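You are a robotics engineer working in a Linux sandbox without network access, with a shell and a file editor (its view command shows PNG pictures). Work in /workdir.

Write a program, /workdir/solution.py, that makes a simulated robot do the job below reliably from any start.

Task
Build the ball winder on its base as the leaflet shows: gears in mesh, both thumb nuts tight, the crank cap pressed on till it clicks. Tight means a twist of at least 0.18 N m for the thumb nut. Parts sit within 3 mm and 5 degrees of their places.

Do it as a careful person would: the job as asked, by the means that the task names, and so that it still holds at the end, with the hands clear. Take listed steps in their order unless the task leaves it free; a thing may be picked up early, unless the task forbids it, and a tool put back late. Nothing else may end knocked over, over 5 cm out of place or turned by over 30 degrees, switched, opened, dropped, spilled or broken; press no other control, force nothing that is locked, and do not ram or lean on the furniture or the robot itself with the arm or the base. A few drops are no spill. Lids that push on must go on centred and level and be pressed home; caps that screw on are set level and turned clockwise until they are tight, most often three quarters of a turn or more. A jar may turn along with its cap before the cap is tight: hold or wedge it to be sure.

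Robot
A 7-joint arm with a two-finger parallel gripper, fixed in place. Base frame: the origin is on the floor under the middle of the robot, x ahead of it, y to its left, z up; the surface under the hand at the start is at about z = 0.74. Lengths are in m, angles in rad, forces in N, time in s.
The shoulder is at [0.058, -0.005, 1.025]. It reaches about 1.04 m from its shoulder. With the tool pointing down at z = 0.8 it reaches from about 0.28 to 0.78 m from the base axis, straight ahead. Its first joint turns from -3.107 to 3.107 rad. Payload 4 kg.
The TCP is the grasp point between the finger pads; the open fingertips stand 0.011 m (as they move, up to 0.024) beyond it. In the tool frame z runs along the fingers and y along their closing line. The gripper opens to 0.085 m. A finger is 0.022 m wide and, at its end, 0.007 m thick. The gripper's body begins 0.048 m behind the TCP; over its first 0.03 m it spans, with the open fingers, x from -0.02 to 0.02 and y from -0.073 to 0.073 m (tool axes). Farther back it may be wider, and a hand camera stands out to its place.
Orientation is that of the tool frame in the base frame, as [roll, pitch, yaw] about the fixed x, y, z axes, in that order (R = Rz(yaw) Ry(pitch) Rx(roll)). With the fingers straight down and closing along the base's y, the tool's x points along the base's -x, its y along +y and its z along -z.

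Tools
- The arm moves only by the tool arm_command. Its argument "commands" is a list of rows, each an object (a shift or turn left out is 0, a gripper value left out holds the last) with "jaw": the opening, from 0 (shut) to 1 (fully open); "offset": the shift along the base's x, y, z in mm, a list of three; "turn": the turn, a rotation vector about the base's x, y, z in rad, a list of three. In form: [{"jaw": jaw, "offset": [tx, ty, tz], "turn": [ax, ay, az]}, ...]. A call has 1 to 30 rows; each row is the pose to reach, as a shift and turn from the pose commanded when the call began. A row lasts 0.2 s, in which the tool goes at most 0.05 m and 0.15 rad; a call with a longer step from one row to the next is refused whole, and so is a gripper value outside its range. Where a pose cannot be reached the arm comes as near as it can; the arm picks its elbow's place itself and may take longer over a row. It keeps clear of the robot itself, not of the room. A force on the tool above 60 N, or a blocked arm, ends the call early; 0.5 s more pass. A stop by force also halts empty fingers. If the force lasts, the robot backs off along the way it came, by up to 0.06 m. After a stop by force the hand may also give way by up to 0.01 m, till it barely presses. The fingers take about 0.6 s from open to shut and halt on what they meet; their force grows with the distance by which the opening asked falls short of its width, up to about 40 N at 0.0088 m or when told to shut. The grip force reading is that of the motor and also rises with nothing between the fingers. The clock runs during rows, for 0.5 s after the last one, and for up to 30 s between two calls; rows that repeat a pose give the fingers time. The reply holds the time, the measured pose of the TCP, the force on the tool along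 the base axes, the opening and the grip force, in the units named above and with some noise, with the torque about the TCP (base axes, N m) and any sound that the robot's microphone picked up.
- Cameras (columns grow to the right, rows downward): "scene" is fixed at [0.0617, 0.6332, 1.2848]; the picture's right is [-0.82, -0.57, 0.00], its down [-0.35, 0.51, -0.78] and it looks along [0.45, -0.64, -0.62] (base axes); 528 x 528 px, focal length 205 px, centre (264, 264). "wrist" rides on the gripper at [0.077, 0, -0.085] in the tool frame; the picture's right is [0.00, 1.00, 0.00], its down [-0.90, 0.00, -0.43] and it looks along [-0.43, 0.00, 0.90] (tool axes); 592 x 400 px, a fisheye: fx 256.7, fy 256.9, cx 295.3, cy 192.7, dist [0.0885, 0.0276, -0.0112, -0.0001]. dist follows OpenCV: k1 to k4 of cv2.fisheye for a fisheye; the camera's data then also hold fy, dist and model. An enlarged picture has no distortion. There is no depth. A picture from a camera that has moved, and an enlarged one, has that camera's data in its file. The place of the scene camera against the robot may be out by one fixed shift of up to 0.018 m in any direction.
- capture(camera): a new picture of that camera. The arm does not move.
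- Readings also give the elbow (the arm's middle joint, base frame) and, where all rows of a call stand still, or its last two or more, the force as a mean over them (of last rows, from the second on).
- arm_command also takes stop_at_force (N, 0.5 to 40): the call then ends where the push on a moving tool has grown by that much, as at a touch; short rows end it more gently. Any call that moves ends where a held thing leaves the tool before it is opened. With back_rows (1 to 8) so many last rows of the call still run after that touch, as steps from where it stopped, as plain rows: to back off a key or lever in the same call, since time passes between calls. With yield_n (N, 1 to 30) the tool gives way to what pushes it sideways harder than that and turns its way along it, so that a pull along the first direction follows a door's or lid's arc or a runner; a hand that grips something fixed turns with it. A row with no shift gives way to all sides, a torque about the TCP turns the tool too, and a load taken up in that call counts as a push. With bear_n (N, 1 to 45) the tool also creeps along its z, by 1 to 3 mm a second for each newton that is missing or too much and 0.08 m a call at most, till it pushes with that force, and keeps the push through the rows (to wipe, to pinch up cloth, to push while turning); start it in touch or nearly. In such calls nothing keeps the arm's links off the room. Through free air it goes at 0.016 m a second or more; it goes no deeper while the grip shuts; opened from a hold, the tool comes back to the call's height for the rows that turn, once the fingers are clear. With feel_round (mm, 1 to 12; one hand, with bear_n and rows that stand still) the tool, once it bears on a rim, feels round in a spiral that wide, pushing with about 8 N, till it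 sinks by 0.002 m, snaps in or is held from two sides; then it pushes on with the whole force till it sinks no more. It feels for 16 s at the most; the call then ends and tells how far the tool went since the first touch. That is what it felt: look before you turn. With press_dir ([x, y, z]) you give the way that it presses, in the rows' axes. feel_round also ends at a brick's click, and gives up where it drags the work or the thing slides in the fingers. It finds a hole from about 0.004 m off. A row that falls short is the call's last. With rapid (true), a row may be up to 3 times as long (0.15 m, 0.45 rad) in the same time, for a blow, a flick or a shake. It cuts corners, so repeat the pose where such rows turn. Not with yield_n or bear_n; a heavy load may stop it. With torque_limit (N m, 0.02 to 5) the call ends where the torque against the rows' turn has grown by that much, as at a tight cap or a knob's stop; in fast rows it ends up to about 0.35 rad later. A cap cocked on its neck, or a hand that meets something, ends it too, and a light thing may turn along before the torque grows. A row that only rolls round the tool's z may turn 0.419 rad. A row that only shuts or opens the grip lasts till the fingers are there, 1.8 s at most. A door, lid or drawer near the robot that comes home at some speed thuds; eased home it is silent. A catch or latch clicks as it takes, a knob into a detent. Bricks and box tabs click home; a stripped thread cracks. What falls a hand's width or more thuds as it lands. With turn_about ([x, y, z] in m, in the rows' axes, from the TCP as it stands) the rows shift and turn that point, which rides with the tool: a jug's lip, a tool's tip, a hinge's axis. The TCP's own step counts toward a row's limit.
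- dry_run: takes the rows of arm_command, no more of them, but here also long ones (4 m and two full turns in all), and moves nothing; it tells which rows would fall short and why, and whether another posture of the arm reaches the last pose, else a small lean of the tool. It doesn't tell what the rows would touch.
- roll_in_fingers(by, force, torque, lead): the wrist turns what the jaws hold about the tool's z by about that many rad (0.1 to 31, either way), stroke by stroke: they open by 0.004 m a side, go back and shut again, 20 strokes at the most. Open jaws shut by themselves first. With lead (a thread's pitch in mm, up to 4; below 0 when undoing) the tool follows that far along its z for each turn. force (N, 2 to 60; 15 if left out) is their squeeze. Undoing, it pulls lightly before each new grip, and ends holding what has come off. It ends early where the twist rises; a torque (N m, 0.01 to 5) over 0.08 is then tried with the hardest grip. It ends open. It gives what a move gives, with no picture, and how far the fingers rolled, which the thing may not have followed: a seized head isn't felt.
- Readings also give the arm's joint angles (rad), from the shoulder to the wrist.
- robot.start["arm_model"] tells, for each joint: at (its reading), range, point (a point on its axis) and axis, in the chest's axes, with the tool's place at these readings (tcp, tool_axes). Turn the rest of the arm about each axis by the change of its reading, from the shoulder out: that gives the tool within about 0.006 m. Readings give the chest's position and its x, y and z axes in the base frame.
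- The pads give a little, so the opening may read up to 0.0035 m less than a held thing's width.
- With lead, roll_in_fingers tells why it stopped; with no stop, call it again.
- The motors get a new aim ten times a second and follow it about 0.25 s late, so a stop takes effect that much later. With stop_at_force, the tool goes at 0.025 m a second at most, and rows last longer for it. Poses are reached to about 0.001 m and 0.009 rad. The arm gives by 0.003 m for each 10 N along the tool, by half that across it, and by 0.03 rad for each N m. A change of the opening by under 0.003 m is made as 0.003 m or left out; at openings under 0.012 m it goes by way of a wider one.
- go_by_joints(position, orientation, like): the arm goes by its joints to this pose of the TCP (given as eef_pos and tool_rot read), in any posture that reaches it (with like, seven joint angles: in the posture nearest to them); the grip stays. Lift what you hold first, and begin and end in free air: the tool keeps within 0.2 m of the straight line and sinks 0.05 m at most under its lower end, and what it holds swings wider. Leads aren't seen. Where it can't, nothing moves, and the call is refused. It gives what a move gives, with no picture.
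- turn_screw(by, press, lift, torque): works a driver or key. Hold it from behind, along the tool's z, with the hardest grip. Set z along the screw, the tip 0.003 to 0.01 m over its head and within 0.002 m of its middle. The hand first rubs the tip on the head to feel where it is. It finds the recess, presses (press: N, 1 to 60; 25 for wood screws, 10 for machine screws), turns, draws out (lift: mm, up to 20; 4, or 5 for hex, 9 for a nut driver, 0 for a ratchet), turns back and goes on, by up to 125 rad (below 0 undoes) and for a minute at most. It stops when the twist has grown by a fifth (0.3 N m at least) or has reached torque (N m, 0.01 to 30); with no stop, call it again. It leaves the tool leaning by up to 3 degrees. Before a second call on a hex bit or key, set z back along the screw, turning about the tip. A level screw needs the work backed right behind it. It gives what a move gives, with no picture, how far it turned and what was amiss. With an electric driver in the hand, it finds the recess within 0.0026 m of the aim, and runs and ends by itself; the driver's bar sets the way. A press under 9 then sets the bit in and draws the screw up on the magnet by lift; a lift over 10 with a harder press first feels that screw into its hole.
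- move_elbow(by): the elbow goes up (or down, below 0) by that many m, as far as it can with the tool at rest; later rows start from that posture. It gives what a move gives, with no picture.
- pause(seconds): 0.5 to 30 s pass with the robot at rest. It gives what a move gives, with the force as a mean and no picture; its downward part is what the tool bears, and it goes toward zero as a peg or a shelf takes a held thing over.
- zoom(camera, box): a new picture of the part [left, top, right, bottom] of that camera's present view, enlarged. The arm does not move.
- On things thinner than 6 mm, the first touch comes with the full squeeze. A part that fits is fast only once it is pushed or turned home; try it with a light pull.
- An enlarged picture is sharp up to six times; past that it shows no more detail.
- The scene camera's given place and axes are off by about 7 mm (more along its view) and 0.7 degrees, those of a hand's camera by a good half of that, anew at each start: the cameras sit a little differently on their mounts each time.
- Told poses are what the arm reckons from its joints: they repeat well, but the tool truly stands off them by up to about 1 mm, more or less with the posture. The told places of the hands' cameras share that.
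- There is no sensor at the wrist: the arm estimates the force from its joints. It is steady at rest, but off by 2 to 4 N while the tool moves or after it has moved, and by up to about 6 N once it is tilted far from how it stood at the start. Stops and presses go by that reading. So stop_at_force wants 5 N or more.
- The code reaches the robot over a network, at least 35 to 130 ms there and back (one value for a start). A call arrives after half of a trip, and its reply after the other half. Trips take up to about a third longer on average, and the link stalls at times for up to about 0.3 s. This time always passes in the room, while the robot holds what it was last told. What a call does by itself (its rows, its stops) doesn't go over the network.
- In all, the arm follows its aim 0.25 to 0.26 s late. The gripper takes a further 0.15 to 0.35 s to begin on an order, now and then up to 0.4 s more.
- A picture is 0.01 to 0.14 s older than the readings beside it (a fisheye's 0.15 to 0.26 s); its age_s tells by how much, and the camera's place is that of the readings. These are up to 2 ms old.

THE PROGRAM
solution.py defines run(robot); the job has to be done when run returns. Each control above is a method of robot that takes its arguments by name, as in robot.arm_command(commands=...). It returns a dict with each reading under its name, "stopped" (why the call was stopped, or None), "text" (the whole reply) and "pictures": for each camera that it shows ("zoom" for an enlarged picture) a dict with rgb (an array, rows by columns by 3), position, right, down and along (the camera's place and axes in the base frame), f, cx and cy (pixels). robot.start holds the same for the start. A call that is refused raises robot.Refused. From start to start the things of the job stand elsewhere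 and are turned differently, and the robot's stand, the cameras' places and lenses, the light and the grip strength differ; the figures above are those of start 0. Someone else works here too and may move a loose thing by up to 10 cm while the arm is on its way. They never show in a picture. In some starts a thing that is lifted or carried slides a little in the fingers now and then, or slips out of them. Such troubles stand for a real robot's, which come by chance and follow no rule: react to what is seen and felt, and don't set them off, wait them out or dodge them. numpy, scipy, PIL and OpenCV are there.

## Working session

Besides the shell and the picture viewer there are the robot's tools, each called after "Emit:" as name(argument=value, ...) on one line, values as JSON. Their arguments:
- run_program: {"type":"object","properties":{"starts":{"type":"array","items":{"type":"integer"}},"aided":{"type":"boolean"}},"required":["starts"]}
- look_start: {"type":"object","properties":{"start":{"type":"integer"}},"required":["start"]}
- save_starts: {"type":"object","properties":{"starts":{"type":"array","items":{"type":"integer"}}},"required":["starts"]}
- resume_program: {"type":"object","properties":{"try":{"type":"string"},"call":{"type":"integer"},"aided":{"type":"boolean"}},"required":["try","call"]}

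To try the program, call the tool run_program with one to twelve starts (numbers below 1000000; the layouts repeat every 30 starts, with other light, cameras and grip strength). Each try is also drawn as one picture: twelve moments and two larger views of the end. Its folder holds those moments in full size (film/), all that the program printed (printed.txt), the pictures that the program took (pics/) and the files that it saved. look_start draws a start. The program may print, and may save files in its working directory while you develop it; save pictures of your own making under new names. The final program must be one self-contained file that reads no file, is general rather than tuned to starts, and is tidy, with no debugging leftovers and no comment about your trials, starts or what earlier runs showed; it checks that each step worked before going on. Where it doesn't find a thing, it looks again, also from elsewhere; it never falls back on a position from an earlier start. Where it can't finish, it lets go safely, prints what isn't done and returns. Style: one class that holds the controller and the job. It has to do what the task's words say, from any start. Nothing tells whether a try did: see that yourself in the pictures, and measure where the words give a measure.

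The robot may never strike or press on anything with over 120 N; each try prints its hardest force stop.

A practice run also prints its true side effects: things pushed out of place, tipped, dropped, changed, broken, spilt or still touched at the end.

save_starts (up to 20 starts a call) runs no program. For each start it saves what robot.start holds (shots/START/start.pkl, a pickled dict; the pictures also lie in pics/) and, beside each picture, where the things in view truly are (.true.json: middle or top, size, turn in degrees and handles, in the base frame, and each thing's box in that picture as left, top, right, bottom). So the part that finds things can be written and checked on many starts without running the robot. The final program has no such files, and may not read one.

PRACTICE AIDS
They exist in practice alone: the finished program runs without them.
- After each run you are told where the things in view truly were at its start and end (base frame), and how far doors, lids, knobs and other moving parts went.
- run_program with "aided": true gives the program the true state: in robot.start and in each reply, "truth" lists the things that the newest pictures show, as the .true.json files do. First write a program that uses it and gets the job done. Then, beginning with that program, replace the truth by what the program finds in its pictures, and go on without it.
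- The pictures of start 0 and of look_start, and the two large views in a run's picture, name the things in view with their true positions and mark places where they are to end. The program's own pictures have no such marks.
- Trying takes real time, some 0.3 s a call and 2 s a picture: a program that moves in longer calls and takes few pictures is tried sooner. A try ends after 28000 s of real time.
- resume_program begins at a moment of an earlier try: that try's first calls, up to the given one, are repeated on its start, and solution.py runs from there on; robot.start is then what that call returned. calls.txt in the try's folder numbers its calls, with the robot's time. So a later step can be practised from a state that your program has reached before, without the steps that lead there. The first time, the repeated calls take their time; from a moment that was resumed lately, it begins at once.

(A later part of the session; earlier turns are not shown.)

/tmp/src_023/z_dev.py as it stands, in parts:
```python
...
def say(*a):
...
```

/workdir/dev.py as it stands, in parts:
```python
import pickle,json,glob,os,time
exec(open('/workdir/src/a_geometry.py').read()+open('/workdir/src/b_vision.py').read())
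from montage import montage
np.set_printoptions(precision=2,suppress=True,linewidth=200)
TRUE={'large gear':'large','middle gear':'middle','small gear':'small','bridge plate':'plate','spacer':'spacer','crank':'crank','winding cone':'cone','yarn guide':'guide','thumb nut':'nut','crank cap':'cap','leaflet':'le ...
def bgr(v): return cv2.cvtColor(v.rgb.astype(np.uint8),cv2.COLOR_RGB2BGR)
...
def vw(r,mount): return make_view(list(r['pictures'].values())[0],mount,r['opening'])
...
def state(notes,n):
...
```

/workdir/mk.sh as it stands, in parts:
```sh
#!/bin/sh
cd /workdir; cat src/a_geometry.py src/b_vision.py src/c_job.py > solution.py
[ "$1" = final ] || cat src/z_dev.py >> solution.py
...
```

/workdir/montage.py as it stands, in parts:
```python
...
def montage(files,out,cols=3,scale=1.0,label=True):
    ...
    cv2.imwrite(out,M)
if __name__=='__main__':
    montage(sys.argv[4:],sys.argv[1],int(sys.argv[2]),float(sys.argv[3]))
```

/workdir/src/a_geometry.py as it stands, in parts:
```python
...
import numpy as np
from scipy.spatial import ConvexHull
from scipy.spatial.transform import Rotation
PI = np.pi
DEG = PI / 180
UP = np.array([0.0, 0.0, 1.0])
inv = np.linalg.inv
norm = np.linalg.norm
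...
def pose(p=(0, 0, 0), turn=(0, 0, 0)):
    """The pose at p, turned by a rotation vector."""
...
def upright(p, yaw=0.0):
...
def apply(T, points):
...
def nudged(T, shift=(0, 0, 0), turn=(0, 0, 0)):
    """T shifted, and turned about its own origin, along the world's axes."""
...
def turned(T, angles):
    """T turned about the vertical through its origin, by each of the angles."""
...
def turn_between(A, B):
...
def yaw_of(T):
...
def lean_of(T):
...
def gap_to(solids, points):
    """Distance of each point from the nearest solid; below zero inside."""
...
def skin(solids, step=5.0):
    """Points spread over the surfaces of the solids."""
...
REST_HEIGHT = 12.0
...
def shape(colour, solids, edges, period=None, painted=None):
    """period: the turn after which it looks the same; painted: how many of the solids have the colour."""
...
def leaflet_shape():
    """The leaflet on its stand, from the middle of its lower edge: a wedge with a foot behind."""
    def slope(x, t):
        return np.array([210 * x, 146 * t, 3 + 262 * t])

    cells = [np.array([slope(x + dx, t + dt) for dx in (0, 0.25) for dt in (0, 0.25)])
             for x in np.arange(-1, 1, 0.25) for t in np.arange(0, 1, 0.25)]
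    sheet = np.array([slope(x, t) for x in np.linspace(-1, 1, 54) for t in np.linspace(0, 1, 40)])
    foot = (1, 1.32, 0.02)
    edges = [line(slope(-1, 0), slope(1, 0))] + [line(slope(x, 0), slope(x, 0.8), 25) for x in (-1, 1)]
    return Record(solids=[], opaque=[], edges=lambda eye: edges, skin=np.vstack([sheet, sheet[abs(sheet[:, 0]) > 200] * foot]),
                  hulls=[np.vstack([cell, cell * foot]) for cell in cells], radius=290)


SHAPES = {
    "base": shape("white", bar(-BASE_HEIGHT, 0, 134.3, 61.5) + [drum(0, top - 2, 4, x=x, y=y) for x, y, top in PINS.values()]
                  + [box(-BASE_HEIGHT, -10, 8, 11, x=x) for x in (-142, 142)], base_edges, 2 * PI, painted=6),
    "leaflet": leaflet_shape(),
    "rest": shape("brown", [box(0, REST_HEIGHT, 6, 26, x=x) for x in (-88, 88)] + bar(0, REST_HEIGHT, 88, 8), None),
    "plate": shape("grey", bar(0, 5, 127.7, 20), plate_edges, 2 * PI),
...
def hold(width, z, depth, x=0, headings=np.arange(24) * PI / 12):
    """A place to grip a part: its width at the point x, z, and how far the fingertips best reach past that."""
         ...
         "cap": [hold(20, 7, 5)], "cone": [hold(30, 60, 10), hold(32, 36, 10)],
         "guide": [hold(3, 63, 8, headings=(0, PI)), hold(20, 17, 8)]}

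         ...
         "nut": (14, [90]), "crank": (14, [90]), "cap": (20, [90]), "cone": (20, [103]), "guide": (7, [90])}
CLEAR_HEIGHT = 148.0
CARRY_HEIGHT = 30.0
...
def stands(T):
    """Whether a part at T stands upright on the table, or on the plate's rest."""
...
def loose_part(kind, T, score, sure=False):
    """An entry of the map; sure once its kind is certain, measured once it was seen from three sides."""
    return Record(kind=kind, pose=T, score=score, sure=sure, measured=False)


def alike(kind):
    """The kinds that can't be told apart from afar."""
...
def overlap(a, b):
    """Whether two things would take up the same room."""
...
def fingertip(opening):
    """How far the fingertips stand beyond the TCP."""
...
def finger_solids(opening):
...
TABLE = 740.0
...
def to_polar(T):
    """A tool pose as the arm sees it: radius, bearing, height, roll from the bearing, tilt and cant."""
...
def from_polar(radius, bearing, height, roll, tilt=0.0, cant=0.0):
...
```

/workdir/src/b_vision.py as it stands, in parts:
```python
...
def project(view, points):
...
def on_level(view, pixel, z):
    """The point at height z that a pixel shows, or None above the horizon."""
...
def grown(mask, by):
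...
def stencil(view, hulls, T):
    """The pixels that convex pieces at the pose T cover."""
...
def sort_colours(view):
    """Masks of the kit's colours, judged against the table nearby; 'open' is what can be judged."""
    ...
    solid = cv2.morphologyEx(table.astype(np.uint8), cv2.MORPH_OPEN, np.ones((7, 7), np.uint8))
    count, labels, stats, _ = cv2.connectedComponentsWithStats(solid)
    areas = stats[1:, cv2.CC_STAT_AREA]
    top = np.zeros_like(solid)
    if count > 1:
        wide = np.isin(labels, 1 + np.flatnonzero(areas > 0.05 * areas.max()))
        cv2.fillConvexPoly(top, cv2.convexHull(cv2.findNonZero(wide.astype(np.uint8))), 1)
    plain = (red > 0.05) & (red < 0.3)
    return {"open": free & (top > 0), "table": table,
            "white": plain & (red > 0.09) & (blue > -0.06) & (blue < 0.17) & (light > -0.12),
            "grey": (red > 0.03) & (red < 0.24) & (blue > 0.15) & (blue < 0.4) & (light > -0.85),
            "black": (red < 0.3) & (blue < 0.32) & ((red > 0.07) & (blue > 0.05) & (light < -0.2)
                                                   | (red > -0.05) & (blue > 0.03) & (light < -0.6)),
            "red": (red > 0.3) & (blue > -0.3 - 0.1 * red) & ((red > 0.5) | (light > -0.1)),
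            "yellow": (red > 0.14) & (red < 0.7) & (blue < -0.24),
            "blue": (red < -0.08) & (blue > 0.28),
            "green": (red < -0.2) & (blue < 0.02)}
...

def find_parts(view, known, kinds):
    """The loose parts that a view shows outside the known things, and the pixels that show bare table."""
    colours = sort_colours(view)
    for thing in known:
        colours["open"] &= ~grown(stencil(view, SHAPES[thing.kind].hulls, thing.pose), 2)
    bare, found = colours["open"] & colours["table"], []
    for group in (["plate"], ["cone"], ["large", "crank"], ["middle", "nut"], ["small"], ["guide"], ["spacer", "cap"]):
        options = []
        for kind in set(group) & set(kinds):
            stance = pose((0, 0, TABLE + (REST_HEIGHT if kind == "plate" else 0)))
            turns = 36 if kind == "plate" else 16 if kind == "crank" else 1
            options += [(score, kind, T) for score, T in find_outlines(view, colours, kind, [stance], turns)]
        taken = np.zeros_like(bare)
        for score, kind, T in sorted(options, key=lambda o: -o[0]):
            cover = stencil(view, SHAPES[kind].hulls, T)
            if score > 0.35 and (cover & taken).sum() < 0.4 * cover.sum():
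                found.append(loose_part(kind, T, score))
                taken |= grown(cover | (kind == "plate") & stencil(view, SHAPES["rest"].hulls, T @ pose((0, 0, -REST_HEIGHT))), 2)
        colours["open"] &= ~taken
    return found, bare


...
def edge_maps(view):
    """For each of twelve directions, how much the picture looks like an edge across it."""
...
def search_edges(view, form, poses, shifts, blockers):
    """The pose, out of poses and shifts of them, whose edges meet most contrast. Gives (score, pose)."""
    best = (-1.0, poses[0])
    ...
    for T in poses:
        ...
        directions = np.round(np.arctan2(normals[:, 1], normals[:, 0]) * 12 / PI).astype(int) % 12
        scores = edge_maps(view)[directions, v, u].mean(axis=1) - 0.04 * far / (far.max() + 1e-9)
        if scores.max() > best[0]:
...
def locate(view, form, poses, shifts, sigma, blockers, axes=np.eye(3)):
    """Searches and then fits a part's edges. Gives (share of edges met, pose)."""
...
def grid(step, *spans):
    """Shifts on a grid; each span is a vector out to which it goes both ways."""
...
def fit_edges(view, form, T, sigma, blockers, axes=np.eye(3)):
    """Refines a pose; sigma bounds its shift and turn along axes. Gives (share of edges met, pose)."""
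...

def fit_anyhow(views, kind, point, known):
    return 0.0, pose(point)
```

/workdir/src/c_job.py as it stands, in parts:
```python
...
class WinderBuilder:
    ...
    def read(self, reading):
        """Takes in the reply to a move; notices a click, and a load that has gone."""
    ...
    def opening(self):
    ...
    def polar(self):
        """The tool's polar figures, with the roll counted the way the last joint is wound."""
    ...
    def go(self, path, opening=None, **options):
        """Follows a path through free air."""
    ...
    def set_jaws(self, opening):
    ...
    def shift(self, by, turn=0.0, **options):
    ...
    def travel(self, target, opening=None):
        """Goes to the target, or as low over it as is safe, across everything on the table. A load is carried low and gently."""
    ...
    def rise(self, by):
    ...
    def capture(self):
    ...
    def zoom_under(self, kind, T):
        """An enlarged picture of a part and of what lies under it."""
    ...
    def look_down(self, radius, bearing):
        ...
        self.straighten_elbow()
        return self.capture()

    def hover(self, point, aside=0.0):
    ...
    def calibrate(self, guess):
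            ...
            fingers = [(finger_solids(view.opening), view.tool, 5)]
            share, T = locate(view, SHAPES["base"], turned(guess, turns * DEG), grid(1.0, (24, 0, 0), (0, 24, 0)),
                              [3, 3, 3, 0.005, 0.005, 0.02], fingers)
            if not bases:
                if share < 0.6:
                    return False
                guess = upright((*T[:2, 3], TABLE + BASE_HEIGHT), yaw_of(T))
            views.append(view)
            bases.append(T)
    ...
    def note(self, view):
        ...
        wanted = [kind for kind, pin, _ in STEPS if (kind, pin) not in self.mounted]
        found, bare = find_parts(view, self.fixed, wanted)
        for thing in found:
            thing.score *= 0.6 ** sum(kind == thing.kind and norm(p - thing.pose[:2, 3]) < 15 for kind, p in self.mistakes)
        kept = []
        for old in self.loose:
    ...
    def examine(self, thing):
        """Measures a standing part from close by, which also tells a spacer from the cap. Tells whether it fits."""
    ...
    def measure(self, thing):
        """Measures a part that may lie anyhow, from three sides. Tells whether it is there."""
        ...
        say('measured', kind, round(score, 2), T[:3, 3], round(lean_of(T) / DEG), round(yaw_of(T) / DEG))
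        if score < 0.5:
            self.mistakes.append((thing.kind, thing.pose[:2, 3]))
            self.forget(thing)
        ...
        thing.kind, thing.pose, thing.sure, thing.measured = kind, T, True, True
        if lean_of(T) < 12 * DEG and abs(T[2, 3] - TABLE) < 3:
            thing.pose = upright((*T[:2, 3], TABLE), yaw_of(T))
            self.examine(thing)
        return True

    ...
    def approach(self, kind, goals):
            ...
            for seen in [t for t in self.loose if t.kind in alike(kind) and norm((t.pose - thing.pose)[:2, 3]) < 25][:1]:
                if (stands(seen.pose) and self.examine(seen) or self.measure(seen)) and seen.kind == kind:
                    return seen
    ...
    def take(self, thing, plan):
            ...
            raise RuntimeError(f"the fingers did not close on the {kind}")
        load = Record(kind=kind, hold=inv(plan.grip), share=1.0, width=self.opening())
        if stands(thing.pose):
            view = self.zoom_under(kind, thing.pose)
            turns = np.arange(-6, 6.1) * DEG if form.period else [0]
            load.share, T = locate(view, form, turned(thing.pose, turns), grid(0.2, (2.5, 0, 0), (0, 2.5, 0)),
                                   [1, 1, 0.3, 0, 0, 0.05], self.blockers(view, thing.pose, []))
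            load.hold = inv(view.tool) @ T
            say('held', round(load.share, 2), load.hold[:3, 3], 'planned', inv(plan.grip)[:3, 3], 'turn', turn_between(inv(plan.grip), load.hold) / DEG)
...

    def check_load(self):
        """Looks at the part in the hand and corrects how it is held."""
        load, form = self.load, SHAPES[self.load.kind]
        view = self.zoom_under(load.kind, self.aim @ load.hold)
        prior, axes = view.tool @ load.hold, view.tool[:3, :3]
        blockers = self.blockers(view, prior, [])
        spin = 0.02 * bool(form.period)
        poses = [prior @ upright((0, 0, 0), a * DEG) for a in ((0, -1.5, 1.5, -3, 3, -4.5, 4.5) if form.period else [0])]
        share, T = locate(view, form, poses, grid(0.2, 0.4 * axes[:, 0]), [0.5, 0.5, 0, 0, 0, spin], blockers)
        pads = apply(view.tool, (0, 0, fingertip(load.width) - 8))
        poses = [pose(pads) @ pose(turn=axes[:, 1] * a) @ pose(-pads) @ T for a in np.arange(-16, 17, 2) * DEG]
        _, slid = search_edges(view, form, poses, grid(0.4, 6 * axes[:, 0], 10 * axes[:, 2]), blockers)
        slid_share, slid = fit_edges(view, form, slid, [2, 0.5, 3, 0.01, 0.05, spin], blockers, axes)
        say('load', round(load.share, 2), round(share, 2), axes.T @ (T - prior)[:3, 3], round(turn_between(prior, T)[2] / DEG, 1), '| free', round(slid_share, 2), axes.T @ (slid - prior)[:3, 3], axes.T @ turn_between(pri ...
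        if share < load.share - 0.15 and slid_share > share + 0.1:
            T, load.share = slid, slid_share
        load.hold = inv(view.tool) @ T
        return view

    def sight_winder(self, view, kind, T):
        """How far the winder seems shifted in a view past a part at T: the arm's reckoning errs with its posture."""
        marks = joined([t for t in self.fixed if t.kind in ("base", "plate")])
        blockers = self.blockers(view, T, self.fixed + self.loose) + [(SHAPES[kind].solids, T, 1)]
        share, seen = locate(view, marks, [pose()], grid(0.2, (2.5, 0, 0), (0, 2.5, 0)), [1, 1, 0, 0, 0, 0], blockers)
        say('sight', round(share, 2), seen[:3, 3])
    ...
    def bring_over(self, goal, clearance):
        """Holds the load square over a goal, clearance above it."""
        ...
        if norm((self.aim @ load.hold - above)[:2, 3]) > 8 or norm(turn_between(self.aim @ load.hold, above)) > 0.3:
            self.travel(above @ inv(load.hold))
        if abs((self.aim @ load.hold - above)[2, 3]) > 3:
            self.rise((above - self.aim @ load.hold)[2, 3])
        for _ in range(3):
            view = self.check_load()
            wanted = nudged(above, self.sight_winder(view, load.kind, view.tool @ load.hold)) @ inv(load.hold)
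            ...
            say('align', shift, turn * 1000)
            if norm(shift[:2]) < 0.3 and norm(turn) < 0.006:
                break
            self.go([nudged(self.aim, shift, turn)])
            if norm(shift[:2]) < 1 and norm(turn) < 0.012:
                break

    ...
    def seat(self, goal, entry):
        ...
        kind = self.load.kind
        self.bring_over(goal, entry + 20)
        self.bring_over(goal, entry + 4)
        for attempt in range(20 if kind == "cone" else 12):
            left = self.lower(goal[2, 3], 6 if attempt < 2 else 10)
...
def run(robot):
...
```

View /tmp/m.png

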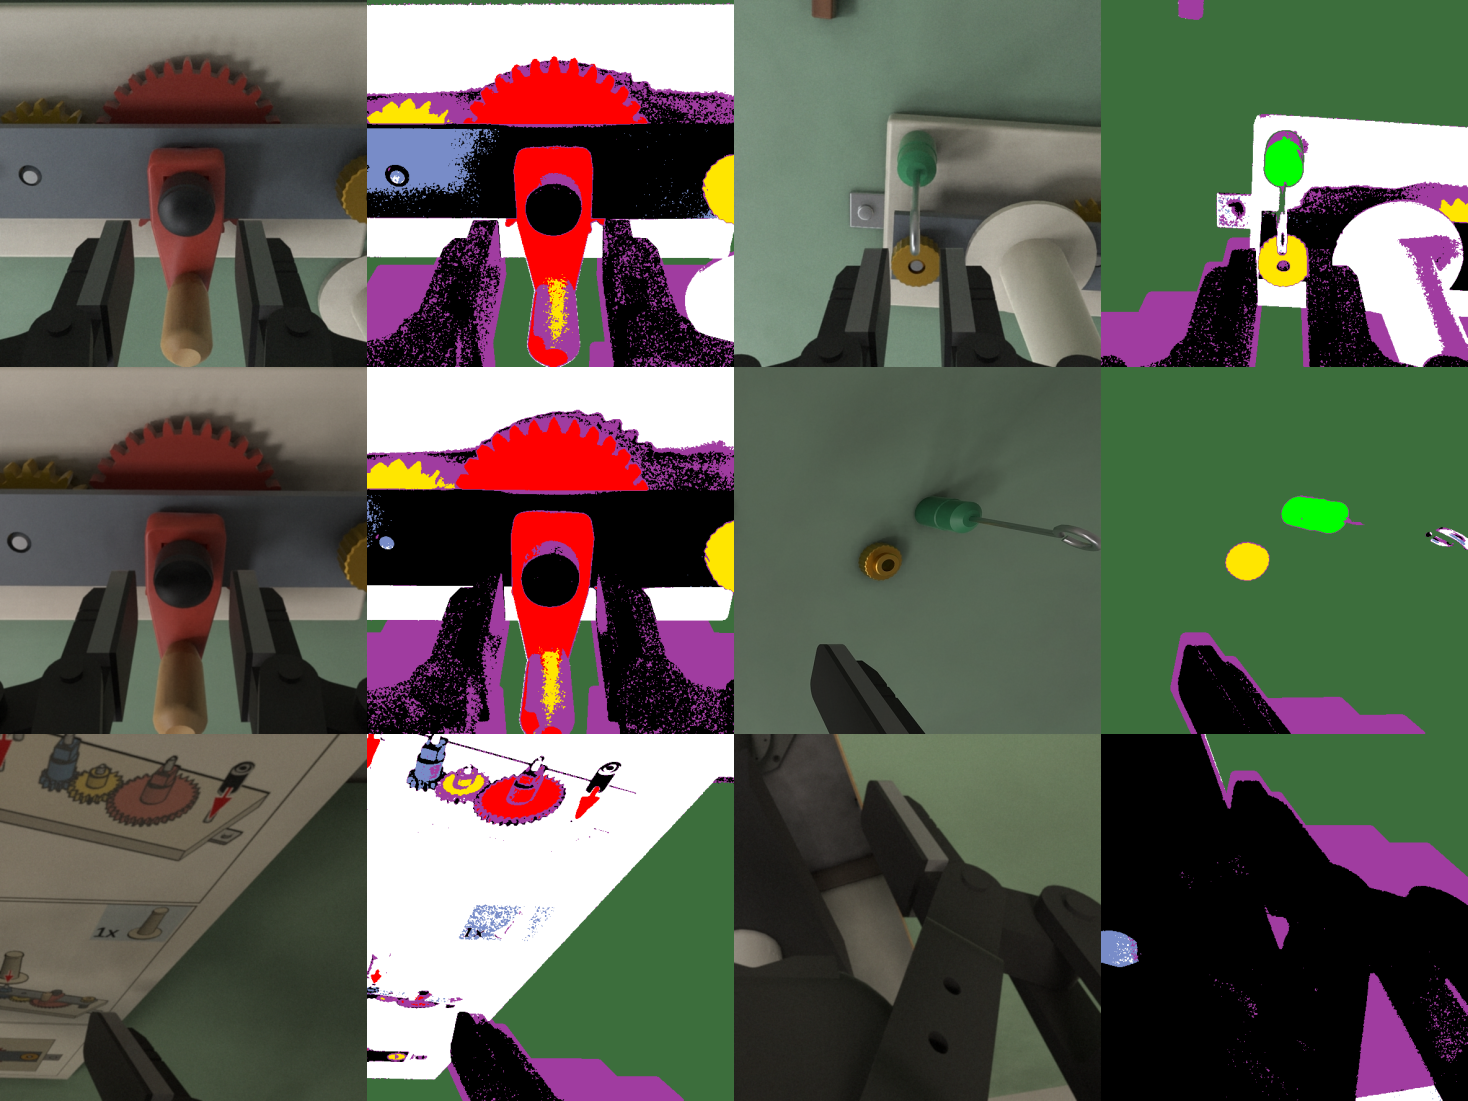

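```bash
cd /workdir && python - <<'E'
def rep(a,b):
    global s
    assert s.count(a)==1,(s.count(a),a)
    s=s.replace(a,b)
s=open('src/b_vision.py').read()
s=s[:s.index('\n\ndef fit_anyhow')]
rep('''    return {"open": free & (top > 0), "table": table,''','''    return {"free": free, "open": free & (top > 0), "table": table, "dark": (red < 0.45) & (blue < 0.32) & (light < -0.62),
            "slate": (red > 0.03) & (red < 0.27) & (blue > 0.13) & (blue < 0.4),''')
rep('''def find_parts(view, known, kinds):
    """The loose parts that a view shows outside the known things, and the pixels that show bare table."""
    colours = sort_colours(view)
''','''def find_parts(view, colours, known, kinds):
    """The standing parts that a view shows outside the known things, and the pixels that show bare table."""
    colours = dict(colours, open=colours["open"].copy())
''')
rep("        scores = edge_maps(view)[directions, v, u].mean(axis=1) - 0.04","        scores = edge_maps(view)[directions, v, u].sum(axis=1) / (len(edges) + 10) - 0.04")
s+='''

# ---------------------------------------------------------------- parts that lie anyhow

def clues(view, colours, kind, known):
    """How much each pixel speaks for a stray part of this kind, from -1 to 1; the known things may hide or mimic it."""
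    colour = SHAPES[kind].colour
    own = colours[{"black": "dark", "grey": "slate"}.get(colour, colour)]
    weights = np.where(own, 1, -1).astype(np.float32)
    for thing in known:
        form = SHAPES[thing.kind]
        cover = grown(stencil(view, form.hulls, thing.pose), 3)
        if thing.kind != "base":
            weights[cover & ~own] = -0.3
        if form.colour in (colour, "any"):
            weights[cover & (own | (form.colour == "any"))] = 0
        elif thing.kind == "crank" and colour == "yellow":
            weights[grown(stencil(view, form.hulls[len(form.painted):], thing.pose), 3) & own] = 0
    return weights * colours["free"]


def find_strays(view, colours, kind, known):
    """Entries for the patches of a kind's colour that no known thing accounts for."""
    form, found = SHAPES[kind], []
    mask = ((clues(view, colours, kind, known) > 0) & colours["open"]).astype(np.uint8)
    _, _, stats, centres = cv2.connectedComponentsWithStats(cv2.morphologyEx(mask, cv2.MORPH_OPEN, np.ones((3, 3), np.uint8)))
    for area, centre in zip(stats[1:, cv2.CC_STAT_AREA], centres[1:]):
        point = on_level(view, centre, TABLE + 25)
        if point is not None and area > 20:
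            T = pose((*(point - form.middle)[:2], TABLE))
            ratio = area / (stencil(view, form.painted, T).sum() + 1)
            if 0.15 < ratio < 3:
                found.append(loose_part(kind, T, 0.25 + 0.3 * min(ratio, 1 / ratio)))
    return found


def carve(views, maps, point, reach):
    """The lump of space near a point that the maps of clues agree on, as points; None if there is none."""
    step = reach / 24
    cells = np.stack(np.meshgrid(*[np.arange(-24, 25) * step] * 2, np.arange(2, 110, step)), axis=-1) + (*point[:2], TABLE)
    votes = sum(ndimage.map_coordinates(m, np.moveaxis(project(v, cells), -1, 0)[::-1], order=0) for v, m in zip(views, maps))
    votes = ndimage.minimum_filter(votes, 2)
    for least in (2.3, 1.5, 0.9):
        labels, count = ndimage.label(votes > least)
        lumps = [cells[labels == k + 1] for k in np.argsort(-np.bincount(labels.ravel())[1:])[:3]]
        if count and len(lumps[0]) > 15:
            return max(lumps, key=lambda lump: len(lump) / (1 + (norm((lump.mean(axis=0) - point)[:2]) / 30) ** 2))
    return None


def window_on(view, weights, lump, radius):
    """A small copy of a map of clues round a lump, as a view of its own; only the clues on the lump count."""
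    middle, size = lump.mean(axis=0), 128
    scale = size * norm(middle - view.camera[:3, 3]) / (view.lens.focal[0] * (3 * radius + 16))
    offset = size / 2 - scale * project(view, middle)
    weights = cv2.warpAffine(cv2.GaussianBlur(weights, (0, 0), 0.4 / scale), np.column_stack([scale * np.eye(2), offset]), (size, size))
    lens = Record(focal=scale * view.lens.focal, centre=scale * view.lens.centre + offset, bend=view.lens.bend)
    window = Record(camera=view.camera, lens=lens, size=(size, size))
    window.weights = np.where(grown(stencil(window, [lump], pose()), 12), weights, np.minimum(weights, 0))
    return window


def climb(merit, T, middle, rounds=5):
    """Shifts and turns a pose about its middle, in ever smaller steps, while its merit grows. Gives (merit, pose)."""
    best = merit(T)
    for size in np.repeat(0.55 ** np.arange(rounds), 2):
        for step in np.vstack([np.diag([3, 3, 3, 0.2, 0.2, 0.2]) * sign * size for sign in (1, -1)]):
            trial = nudged(T @ pose(middle), step[:3], step[3:]) @ pose(-middle)
            value = merit(trial)
            if value > best + 1e-4:
                best, T = value, trial
    return best, T


def fit_anyhow(views, kind, point, known):
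    """The pose of a part near a point, however it lies, from its outline and edges in several views. Gives (score, pose)."""
    form = SHAPES[kind]
    maps = [clues(view, sort_colours(view), kind, known) for view in views]
    lump = carve(views, maps, point, 45 + form.radius)
    if lump is None:
        return 0.0, pose(point)
    middle, windows = lump.mean(axis=0), [window_on(view, m, lump, form.radius) for view, m in zip(views, maps)]
    area = sum(np.maximum(window.weights, 0).sum() for window in windows)
    near = [(SHAPES[t.kind].solids, t.pose, -0.3) for t in known if SHAPES[t.kind].solids
            and gap_to(SHAPES[t.kind].solids, apply(inv(t.pose), middle)) < form.radius + 25]
    probes = form.skin[::len(form.skin) // 150 + 1]

    def outline(T):
        covers = [stencil(window, form.painted, T) for window in windows]
        return sum(w.weights[c].sum() for w, c in zip(windows, covers)) / max(area, 0.4 * np.sum(covers), 1)

    def merit(T):
        gap = min([apply(T, form.skin)[:, 2].min() - TABLE] + [gap_to(solids, apply(inv(B) @ T, probes)).min() for solids, B, _ in near])
        return outline(T) - 0.025 * max(abs(gap) - 0.7, 0)

    starts = []
    for k in range(90):
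        lean, spins = np.arccos(1 - k / 44.5), 12 if form.period == 2 * PI else 1
        if lean < MOST_LEAN.get(kind, 181) * DEG:
            starts += [pose(middle, lean * np.array([np.cos(2.4 * k), np.sin(2.4 * k), 0])) @ upright((0, 0, 0), spin * PI / 6)
                       @ pose(-form.middle) for spin in range(spins)]
    picked = []
    for T in sorted(starts, key=outline, reverse=True):
        if len(picked) < 9 and all(T[:3, 2] @ P[:3, 2] < 0.8 or form.period == 2 * PI and T[:3, 0] @ P[:3, 0] < 0.8 for P in picked):
            picked.append(T)
    fits = []
    for value, T in sorted((climb(merit, T, form.middle) for T in picked), key=lambda f: -f[0])[:5]:
        shares = [fit_edges(view, form, T, np.array([1, 1, 1, 0.04, 0.04, 0.04]), near + [(finger_solids(view.opening), view.tool, 1)])[0]
                  for view in views]
        say('  fit', round(value, 2), np.round(shares, 2), apply(T, (0, 0, form.height / 2)), round(lean_of(T) / DEG), round(np.arctan2(T[1, 2], T[0, 2]) / DEG))
        fits.append((0.7 * value + 0.3 * np.mean(shares), T))
    return max(fits, key=lambda f: f[0])
'''
open('src/b_vision.py','w').write(s)

s=open('src/a_geometry.py').read()
rep('from scipy.spatial import ConvexHull','from scipy import ndimage\nfrom scipy.spatial import ConvexHull')
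rep('return Record(solids=[], opaque=[], edges=lambda eye: edges,','return Record(colour="any", solids=[], opaque=[], edges=lambda eye: edges,')
rep('"rest": shape("brown",','"rest": shape("any",')
rep('CLEAR_HEIGHT = 148.0','''MOST_LEAN = {"plate": 60, "spacer": 100}
CLEAR_HEIGHT = 148.0''')
rep('"guide": [hold(3, 63, 8,','"guide": [hold(4, 63, 8,')
open('src/a_geometry.py','w').write(s)

s=open('src/c_job.py').read()
rep('''grid(1.0, (24, 0, 0), (0, 24, 0)),
                              [3, 3, 3, 0.005, 0.005, 0.02], fingers)
            if not bases:
                if share < 0.6:''','''grid(1.2, (24, 0, 0), (0, 24, 0)),
                              [3, 3, 5, 0.01, 0.01, 0.02], fingers)
            share, T = locate(view, SHAPES["base"], [nudged(T, z * UP) for z in range(-9, 10, 3)], grid(0.6, (4, 0, 0), (0, 4, 0)),
                              [3, 3, 5, 0.01, 0.01, 0.02], fingers)
            say('base', round(share, 2), T[:3, 3])
            if not bases:
                if share < 0.5:''')
rep('''        found, bare = find_parts(view, self.fixed, wanted)
        for thing in found:
            thing.score *= 0.6 ** sum(kind == thing.kind and norm(p - thing.pose[:2, 3]) < 15 for kind, p in self.mistakes)
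''','''        colours = sort_colours(view)
        found, bare = find_parts(view, colours, self.fixed, wanted)
        found += find_strays(view, colours, wanted[0], self.fixed + [t for t in self.loose + found if t.sure or t.score > 0.6])
        for thing in found:
            thing.score *= 0.4 ** sum(kind in alike(thing.kind) and norm(p - thing.pose[:2, 3]) < 25 for kind, p in self.mistakes)
        found = [t for t in found if t.score > 0.15 and to_polar(t.pose)[0] > 250]
''')
rep('''                if (stands(seen.pose) and self.examine(seen) or self.measure(seen)) and seen.kind == kind:''','''                apart = stands(seen.pose) and not any(overlap(seen, t) for t in self.fixed if SHAPES[t.kind].solids)
                if (apart and self.examine(seen) or self.measure(seen)) and seen.kind == kind:''')
rep('''        if lean_of(T) < 12 * DEG and abs(T[2, 3] - TABLE) < 3:
            thing.pose = upright((*T[:2, 3], TABLE), yaw_of(T))
            self.examine(thing)
''','''        for level in (TABLE, TABLE + REST_HEIGHT) if kind == "plate" else (TABLE,):
            if lean_of(T) < (3 if kind == "plate" else 15) * DEG and abs(T[2, 3] - level) < 3:
                thing.pose = upright((*apply(T, SHAPES[kind].middle * UP)[:2], level), yaw_of(T))
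                self.examine(thing)
''')
rep("        if score < 0.5:\n            self.mistakes","        if score < 0.4:\n            self.mistakes")
rep("            self.capture()\n            views.append","            views.append")
rep('''        load = Record(kind=kind, hold=inv(plan.grip), share=1.0, width=self.opening())
        if stands(thing.pose):
            view = self.zoom_under(kind, thing.pose)
            turns = np.arange(-6, 6.1) * DEG if form.period else [0]
            load.share, T = locate(view, form, turned(thing.pose, turns), grid(0.2, (2.5, 0, 0), (0, 2.5, 0)),
                                   [1, 1, 0.3, 0, 0, 0.05], self.blockers(view, thing.pose, []))
''','''        load = Record(kind=kind, hold=inv(plan.grip), share=1.0, width=self.opening(), turns=bool(form.period) and plan.width > 6)
        if stands(thing.pose):
            view = self.zoom_under(kind, thing.pose)
            prior = upright(thing.pose[:3, 3], yaw_of(view.tool @ load.hold))
            load.share, T = locate(view, form, turned(prior, np.arange(-6, 6.1) * DEG if load.turns else [0]),
                                   grid(0.2, (2.5, 0, 0), (0, 2.5, 0)), [1, 1, 0.3, 0, 0, 0.05 * load.turns], self.blockers(view, prior, []))
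''')
i=s.index('    def check_load('); j=s.index('    def sight_winder(')
s=s[:i]+'''    def check_load(self):
        """Looks at the part in the hand and corrects how it is held. One that has slid far has to be gripped anew."""
        load, form = self.load, SHAPES[self.load.kind]
        view = self.zoom_under(load.kind, self.aim @ load.hold)
        prior, axes, spin = view.tool @ load.hold, view.tool[:3, :3], 0.02 * load.turns
        blockers = self.blockers(view, prior, [])
        poses = [prior @ upright((0, 0, 0), a * DEG) for a in (np.arange(-4.5, 5, 1.5) if load.turns else [0])]
        share, T = locate(view, form, poses, grid(0.2, 0.4 * axes[:, 0]), [0.5, 0.5, 0, 0, 0, spin], blockers)
        say('load', round(load.share, 2), round(share, 2), axes.T @ (T - prior)[:3, 3], round(turn_between(prior, T)[2] / DEG, 1))
        if share < load.share - 0.08:
            pads = apply(view.tool, (0, 0, fingertip(load.width) - 8))
            drops = np.arange(0, max(fingertip(load.width) - apply(load.hold, form.skin)[:, 2].min(), 1), 12)
            poses = [pose(pads, axes[:, 1] * a) @ pose(axes[:, 2] * drop - pads) @ T for a in np.arange(-16, 17, 2) * DEG for drop in drops]
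            _, slid = search_edges(view, form, poses, grid(0.4, 6 * axes[:, 0], 7 * axes[:, 2]), blockers)
            slid_share, slid = fit_edges(view, form, slid, np.array([2, 0.5, 3, 0.01, 0.05, spin]), blockers, axes)
            say('  slid?', round(slid_share, 2), axes.T @ (slid - prior)[:3, 3], axes.T @ turn_between(prior, slid) / DEG)
            if slid_share > share + 0.1:
                T, load.share = slid, slid_share
        load.hold = inv(view.tool) @ T
        if norm((T - prior)[:3, 3]) > 10 and load.kind != "plate" and self.mounting:
            raise RuntimeError(f"the {load.kind} has slid in the fingers")
        return view

'''+s[j:]
rep('''        if abs((self.aim @ load.hold - above)[2, 3]) > 3:
            self.rise((above - self.aim @ load.hold)[2, 3])
        for _ in range(3):
''','''        if (above - self.aim @ load.hold)[2, 3] > 3:
            self.rise((above - self.aim @ load.hold)[2, 3])
        for _ in range(4):
''')
rep('''            if norm(shift[:2]) < 0.3 and norm(turn) < 0.006:
                break
            self.go([nudged(self.aim, shift, turn)])
            if norm(shift[:2]) < 1 and norm(turn) < 0.012:
                break''','''            if norm(shift[:2]) < 0.3 and abs(shift[2]) < 2 and norm(turn) < 0.006:
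                break
            self.go([nudged(self.aim, shift, turn)], step=20)
            if norm(shift[:2]) < 1 and abs(shift[2]) < 5 and norm(turn) < 0.012:
                break''')
rep('''        self.bring_over(goal, entry + 20)
        self.bring_over(goal, entry + 4)
        for attempt in range(20''','''        self.bring_over(goal, entry + 4)
        for attempt in range(20''')
rep('''        if norm((T - prior)[:3, 3]) > 10 and load.kind != "plate" and self.mounting:
            raise RuntimeError(f"the {load.kind} has slid in the fingers")
''','''        if norm((T - prior)[:3, 3]) > 12 and load.kind != "plate" and load.direct:
            load.direct = False
            raise RuntimeError(f"the {load.kind} has slid in the fingers")
''')
rep("width=self.opening(), turns=bool(form.period) and plan.width > 6)","width=self.opening(), direct=plan.direct,\n                      turns=bool(form.period) and plan.width > 6)")
rep("self.travel(above @ inv(load.hold))","self.travel(nudged(above, 12 * UP) @ inv(load.hold))")
open('src/c_job.py','w').write(s)
s=open('dev.py').read()
rep("from montage import montage","from montage import montage\nsay=lambda *a: print(*a)")
open('dev.py','w').write(s)
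E
./mk.sh; cat > t_any.py <<'E'
from dev import *
import re,sys
def cases(run):
    log,n=load(run); txt=open(f'/workdir/runs/{run}/say.txt').read()
    for m in re.finditer(r'\[(\d+)\] measure (\w+) \[(.*?)\]',txt):
        c=int(m.group(1)); kind=m.group(2); point=np.array(m.group(3).split(),float)
        zs=[r for r in log[:c] if r['name']=='zoom'][-3:]
        s=state(n,c-1); s2=state(n,c)
        th=min([t for t in s.loose+s2.loose if t.kind in alike(kind)]+[Record(kind=kind,pose=pose())],key=lambda t:norm(apply(t.pose,SHAPES[t.kind].middle)[:2]-point[:2]))
        known=s2.fixed+[t for t in s2.loose if not(t.kind in alike(kind) and norm(apply(t.pose,SHAPES[t.kind].middle)[:2]-point[:2])<1)]
        tr=[t for r in zs for t in (r.get('truth') or []) if TRUE.get(t['name']) in alike(kind)]
        tr=min(tr,key=lambda t:norm(np.array(t['centre'][:2])*1000-point[:2])) if tr else None
        yield c,kind,point,[vw(r,n['mount']) for r in zs],known,tr
if __name__=='__main__':
    ims=[]
    for a in sys.argv[1:]:
        run,*cs=a.split(':')
        for c,kind,point,views,known,tr in cases(run):
            if cs and str(c) not in cs: continue
            t0=time.time(); sc,T,k=max(((*fit_anyhow(views,k,point,known),k) for k in alike(kind)),key=lambda f:f[0])
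            print(run,c,k,round(sc,2),apply(T,(0,0,SHAPES[k].height/2)),round(lean_of(T)/DEG),'TRUE',tr and (tr['name'],tr['centre'],tr['tilt'],tr['yaw'],tr['foot_top_z']),round(time.time()-t0,1))
            for v in views[:3]:
                im=np.clip(bgr(v)*1.5,0,255).astype(np.uint8)
                w=clues(v,sort_colours(v),k,known)
                cv2.drawContours(im,cv2.findContours((w>0).astype(np.uint8),cv2.RETR_LIST,cv2.CHAIN_APPROX_NONE)[0],-1,(255,0,255),1)
                cv2.drawContours(im,cv2.findContours(stencil(v,SHAPES[k].hulls,T).astype(np.uint8),cv2.RETR_LIST,cv2.CHAIN_APPROX_NONE)[0],-1,(0,255,255),1)
                cv2.putText(im,f'{run[-7:]} {c}',(4,24),0,0.8,(0,255,255),2)
                ims.append(im)
    montage(ims,'/tmp/m.png',6 if len(ims)>6 else 3,0.42 if len(ims)>6 else 0.7)
E
python t_any.py 024_start2:268 024_start3
```

```text
1674 solution.py
  fit 0.95 [0.75 0.7  0.73] [ 222.36 -639.    748.61] 176 -26
  fit 0.95 [0.75 0.77 0.78] [ 222.37 -638.99  748.47] 176 -35
  fit 0.95 [0.83 0.7  0.81] [ 222.7  -639.32  748.58] 175 83
  fit 0.95 [0.56 0.7  0.67] [ 222.34 -638.61  748.29] 172 -56
  fit 0.89 [0.81 0.71 0.59] [ 222.66 -638.94  744.26] 0 -54
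024_start2 268 nut 0.9 [ 222.7  -639.32  748.58] 175 TRUE ('thumb nut', [0.223, -0.64, 0.747], 180, 59.0, [0.74, 0.755]) 1.2
  fit 0.84 [0.38 0.6  0.62] [ 918.48 -134.35  752.05] 7 -164
  fit 0.82 [0.35 0.62 0.6 ] [ 918.83 -134.56  752.4 ] 9 -170
  fit 0.81 [0.37 0.6  0.68] [ 918.93 -134.07  750.96] 7 -158
  fit 0.58 [0.29 0.52 0.44] [ 918.71 -134.47  753.88] 48 -124
  fit 0.48 [0.34 0.46 0.35] [ 917.73 -135.11  753.15] 119 -128
  fit 0.78 [0.27 0.46 0.44] [ 920.76 -133.92  751.7 ] 78 -37
  fit 0.77 [0.38 0.5  0.37] [ 920.63 -133.92  751.84] 78 -32
  fit 0.72 [0.35 0.39 0.45] [ 919.98 -133.52  750.99] 104 60
  fit 0.72 [0.45 0.34 0.46] [ 920.38 -133.7   749.61] 11 175
  fit 0.71 [0.29 0.44 0.39] [ 920.23 -132.55  750.82] 109 60
024_start3 119 spacer 0.74 [ 918.48 -134.35  752.05] 7 TRUE ('spacer', [0.919, -0.136, 0.752], 0, 43.0, [0.74, 0.764]) 2.1
  fit 0.86 [0.31 0.64 0.66] [ 918.53 -134.48  751.85] 5 -170
  fit 0.85 [0.34 0.57 0.67] [ 918.61 -134.48  752.13] 7 -172
  fit 0.85 [0.33 0.67 0.65] [ 918.36 -134.18  751.68] 5 -177
  fit 0.57 [0.31 0.44 0.33] [ 918.63 -134.61  753.88] 49 -125
  fit 0.52 [0.18 0.47 0.39] [ 918.6  -134.14  749.64] 84 53
  fit 0.77 [0.33 0.35 0.46] [ 920.7  -133.61  751.89] 78 -30
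  fit 0.77 [0.27 0.48 0.41] [ 920.64 -134.22  752.29] 74 -34
  fit 0.75 [0.31 0.38 0.47] [ 920.83 -133.98  752.11] 74 -23
  fit 0.74 [0.15 0.33 0.39] [ 919.83 -133.12  750.45] 102 47
  fit 0.73 [0.3  0.37 0.46] [ 919.92 -133.05  750.71] 108 62
024_start3 149 spacer 0.76 [ 918.53 -134.48  751.85] 5 TRUE ('spacer', [0.919, -0.136, 0.752], 0, 43.0, [0.74, 0.764]) 2.0
  fit 0.84 [0.39 0.61 0.61] [ 918.88 -134.33  751.92] 6 -171
  fit 0.84 [0.36 0.6  0.58] [ 918.67 -134.46  752.38] 9 -164
  fit 0.83 [0.41 0.63 0.65] [ 918.45 -134.97  752.97] 7 -168
  fit 0.58 [0.21 0.46 0.37] [ 918.65 -134.34  753.53] 52 -125
  fit 0.51 [0.2  0.62 0.38] [ 919.12 -134.88  749.17] 88 60
  fit 0.75 [0.25 0.37 0.38] [ 920.9  -133.4   751.76] 78 -33
  fit 0.75 [0.29 0.36 0.35] [ 920.65 -133.77  752.37] 73 -32
  fit 0.72 [0.35 0.43 0.38] [ 919.79 -133.27  751.23] 102 56
  fit 0.72 [0.42 0.43 0.33] [ 919.81 -132.91  751.16] 101 57
  fit 0.72 [0.3  0.45 0.41] [ 919.86 -133.46  750.78] 102 64
024_start3 176 spacer 0.75 [ 918.88 -134.33  751.92] 6 TRUE ('spacer', [0.919, -0.136, 0.752], 0, 43.0, [0.74, 0.764]) 2.3
  fit 0.19 [0.44 0.33 0.41] [176.63  63.77 752.42] 8 -135
  fit 0.19 [0.38 0.3  0.48] [176.71  63.96 752.42] 8 -154
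  fit 0.19 [0.55 0.28 0.46] [176.75  65.33 752.43] 9 164
  fit 0.18 [0.41 0.54 0.53] [175.54  69.11 749.2 ] 89 52
  fit 0.17 [0.39 0.54 0.56] [176.27  66.9  749.72] 97 5
  fit 0.22 [0.4  0.55 0.62] [203.11  82.67 747.65] 5 -72
  fit 0.21 [0.42 0.63 0.6 ] [205.09  82.12 748.26] 10 -79
  fit 0.21 [0.45 0.6  0.57] [204.75  81.98 748.6 ] 11 -36
  fit 0.21 [0.41 0.58 0.57] [204.84  82.92 749.26] 18 -66
  fit 0.19 [0.38 0.58 0.68] [206.66  81.99 749.39] 92 -153
024_start3 203 cap 0.32 [205.09  82.12 748.26] 10 TRUE ('crank cap', [0.344, -0.111, 0.748], 0, 121.0, [0.74, 0.756]) 1.4
```

```bash
cd /workdir && python - <<'E'
def rep(a,b):
    global s
    assert s.count(a)==1,(s.count(a),a)
    s=s.replace(a,b)
s=open('src/b_vision.py').read()
rep('''    own = colours[{"black": "dark", "grey": "slate"}.get(colour, colour)]
    weights = np.where(own, 1, -1).astype(np.float32)
    for thing in known:
        form = SHAPES[thing.kind]
        cover = grown(stencil(view, form.hulls, thing.pose), 3)
''','''    own = colours["slate" if colour == "grey" else colour]
    covers = [grown(stencil(view, SHAPES[thing.kind].hulls, thing.pose), 3) for thing in known]
    if colour == "black":
        own = own & (colours["dark"] | ~np.any(covers, axis=0))
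    weights = np.where(own, 1, -1).astype(np.float32)
    for thing, cover in zip(known, covers):
        form = SHAPES[thing.kind]
''')
open('src/b_vision.py','w').write(s)
E
cat > src/y_drop.py <<'E'


_travel = WinderBuilder.travel
_dropped = set()


def _drop_travel(self, target, opening=None):
    load = self.load
    if load is not None and load.direct and len(self.mounted) not in _dropped:
        _dropped.add(len(self.mounted))
        rng = np.random.default_rng([int(abs(self.robot.start['eef_pos'][0]) * 1e4), len(self.mounted), DROP_SEED])
        if rng.random() < DROP_P.get(load.kind, DROP_P['*']):
            a, b = self.polar(), to_polar(target)
            gap = norm((self.aim - target)[:2, 3])
            c = a + (b - a) * max(1 - rng.uniform(*DROP_AT) / gap, 0.1)
            if load.kind != 'plate':
                c[4] += rng.uniform(-.4, .4); c[5] += rng.uniform(-.2, .2)
            _travel(self, from_polar(*c))
            self.rise(rng.uniform(1, 15))
            say('DROP', load.kind, apply(inv(self.base), self.aim[:3, 3]))
            self.load = None
            self.set_jaws(load.width + 20)
            raise RuntimeError('dropped on purpose')
    return _travel(self, target, opening)


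WinderBuilder.travel = _drop_travel
E
cat > mk.sh <<'E'
#!/bin/sh
cd /workdir; cat src/a_geometry.py src/b_vision.py src/c_job.py > solution.py
[ "$1" = final ] || cat src/z_dev.py >> solution.py
[ "$1" = drop ] && cat src/y_drop.py >> solution.py && echo "$2" >> solution.py
python -c "import ast;ast.parse(open('/workdir/solution.py').read())" && wc -l solution.py
E
./mk.sh drop "DROP_SEED=0; DROP_P={'*':0.5}; DROP_AT=(10,160)"; python t_any.py 024_start3:119 | tail -1
cat > brief.py <<'E'
import sys,re,glob
from dev import *
for d in sorted(glob.glob(f'/workdir/runs/{sys.argv[1]}*')):
    run=d.split('/')[-1]; log,n=load(run); print('#####',run)
    lines=open(d+'/say.txt').read().split('\n'); step=''; hot=False
    for l in lines:
        m=re.match(r'\[(\d+)\] (\S+) (.*)',l)
        if not m:
            if re.match(r'\w*Error',l): print(l[:150])
            continue
        c,w=int(m.group(1)),m.group(2)
        if w=='==': step=m.group(3); hot=False
        if w in('TROUBLE','DROP','measured'): 
            if not hot: print('--',step)
            hot=True
        if hot and w in ('TROUBLE','DROP','measured','put','take','confirm','map') and 'on purpose' not in l:
            l=re.sub(r'\s+',' ',re.sub(r'(\d)\.\d*(?=[\s\]])',r'\1',l)) if w in('take','put','DROP') else re.sub(r'\s+',' ',l)
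            if w=='map': l=f'[{c}] survey'
            if w=='measured':
                k=m.group(3).split()[0]; p=np.array(re.search(r'\[([-\d\. ]+)\]',m.group(3)).group(1).split(),float)
                tr=[t for r in log[max(c-5,0):c] for t in (r.get('truth') or []) if TRUE.get(t['name']) in alike(k)]
                if tr:
                    t=min(tr,key=lambda t:norm(np.array(t['centre'][:2])*1000-p[:2])); l+=f" TRUE {TRUE[t['name']]} {[round(x*1000) for x in t['centre']]} {t['tilt']}"
            print(l[:140])
    print('last step',step)
E
```

```text
1704 solution.py
024_start3 119 spacer 0.78 [ 918.26 -134.23  751.92] 6 TRUE ('spacer', [0.919, -0.136, 0.752], 0, 43.0, [0.74, 0.764]) 3.0
```

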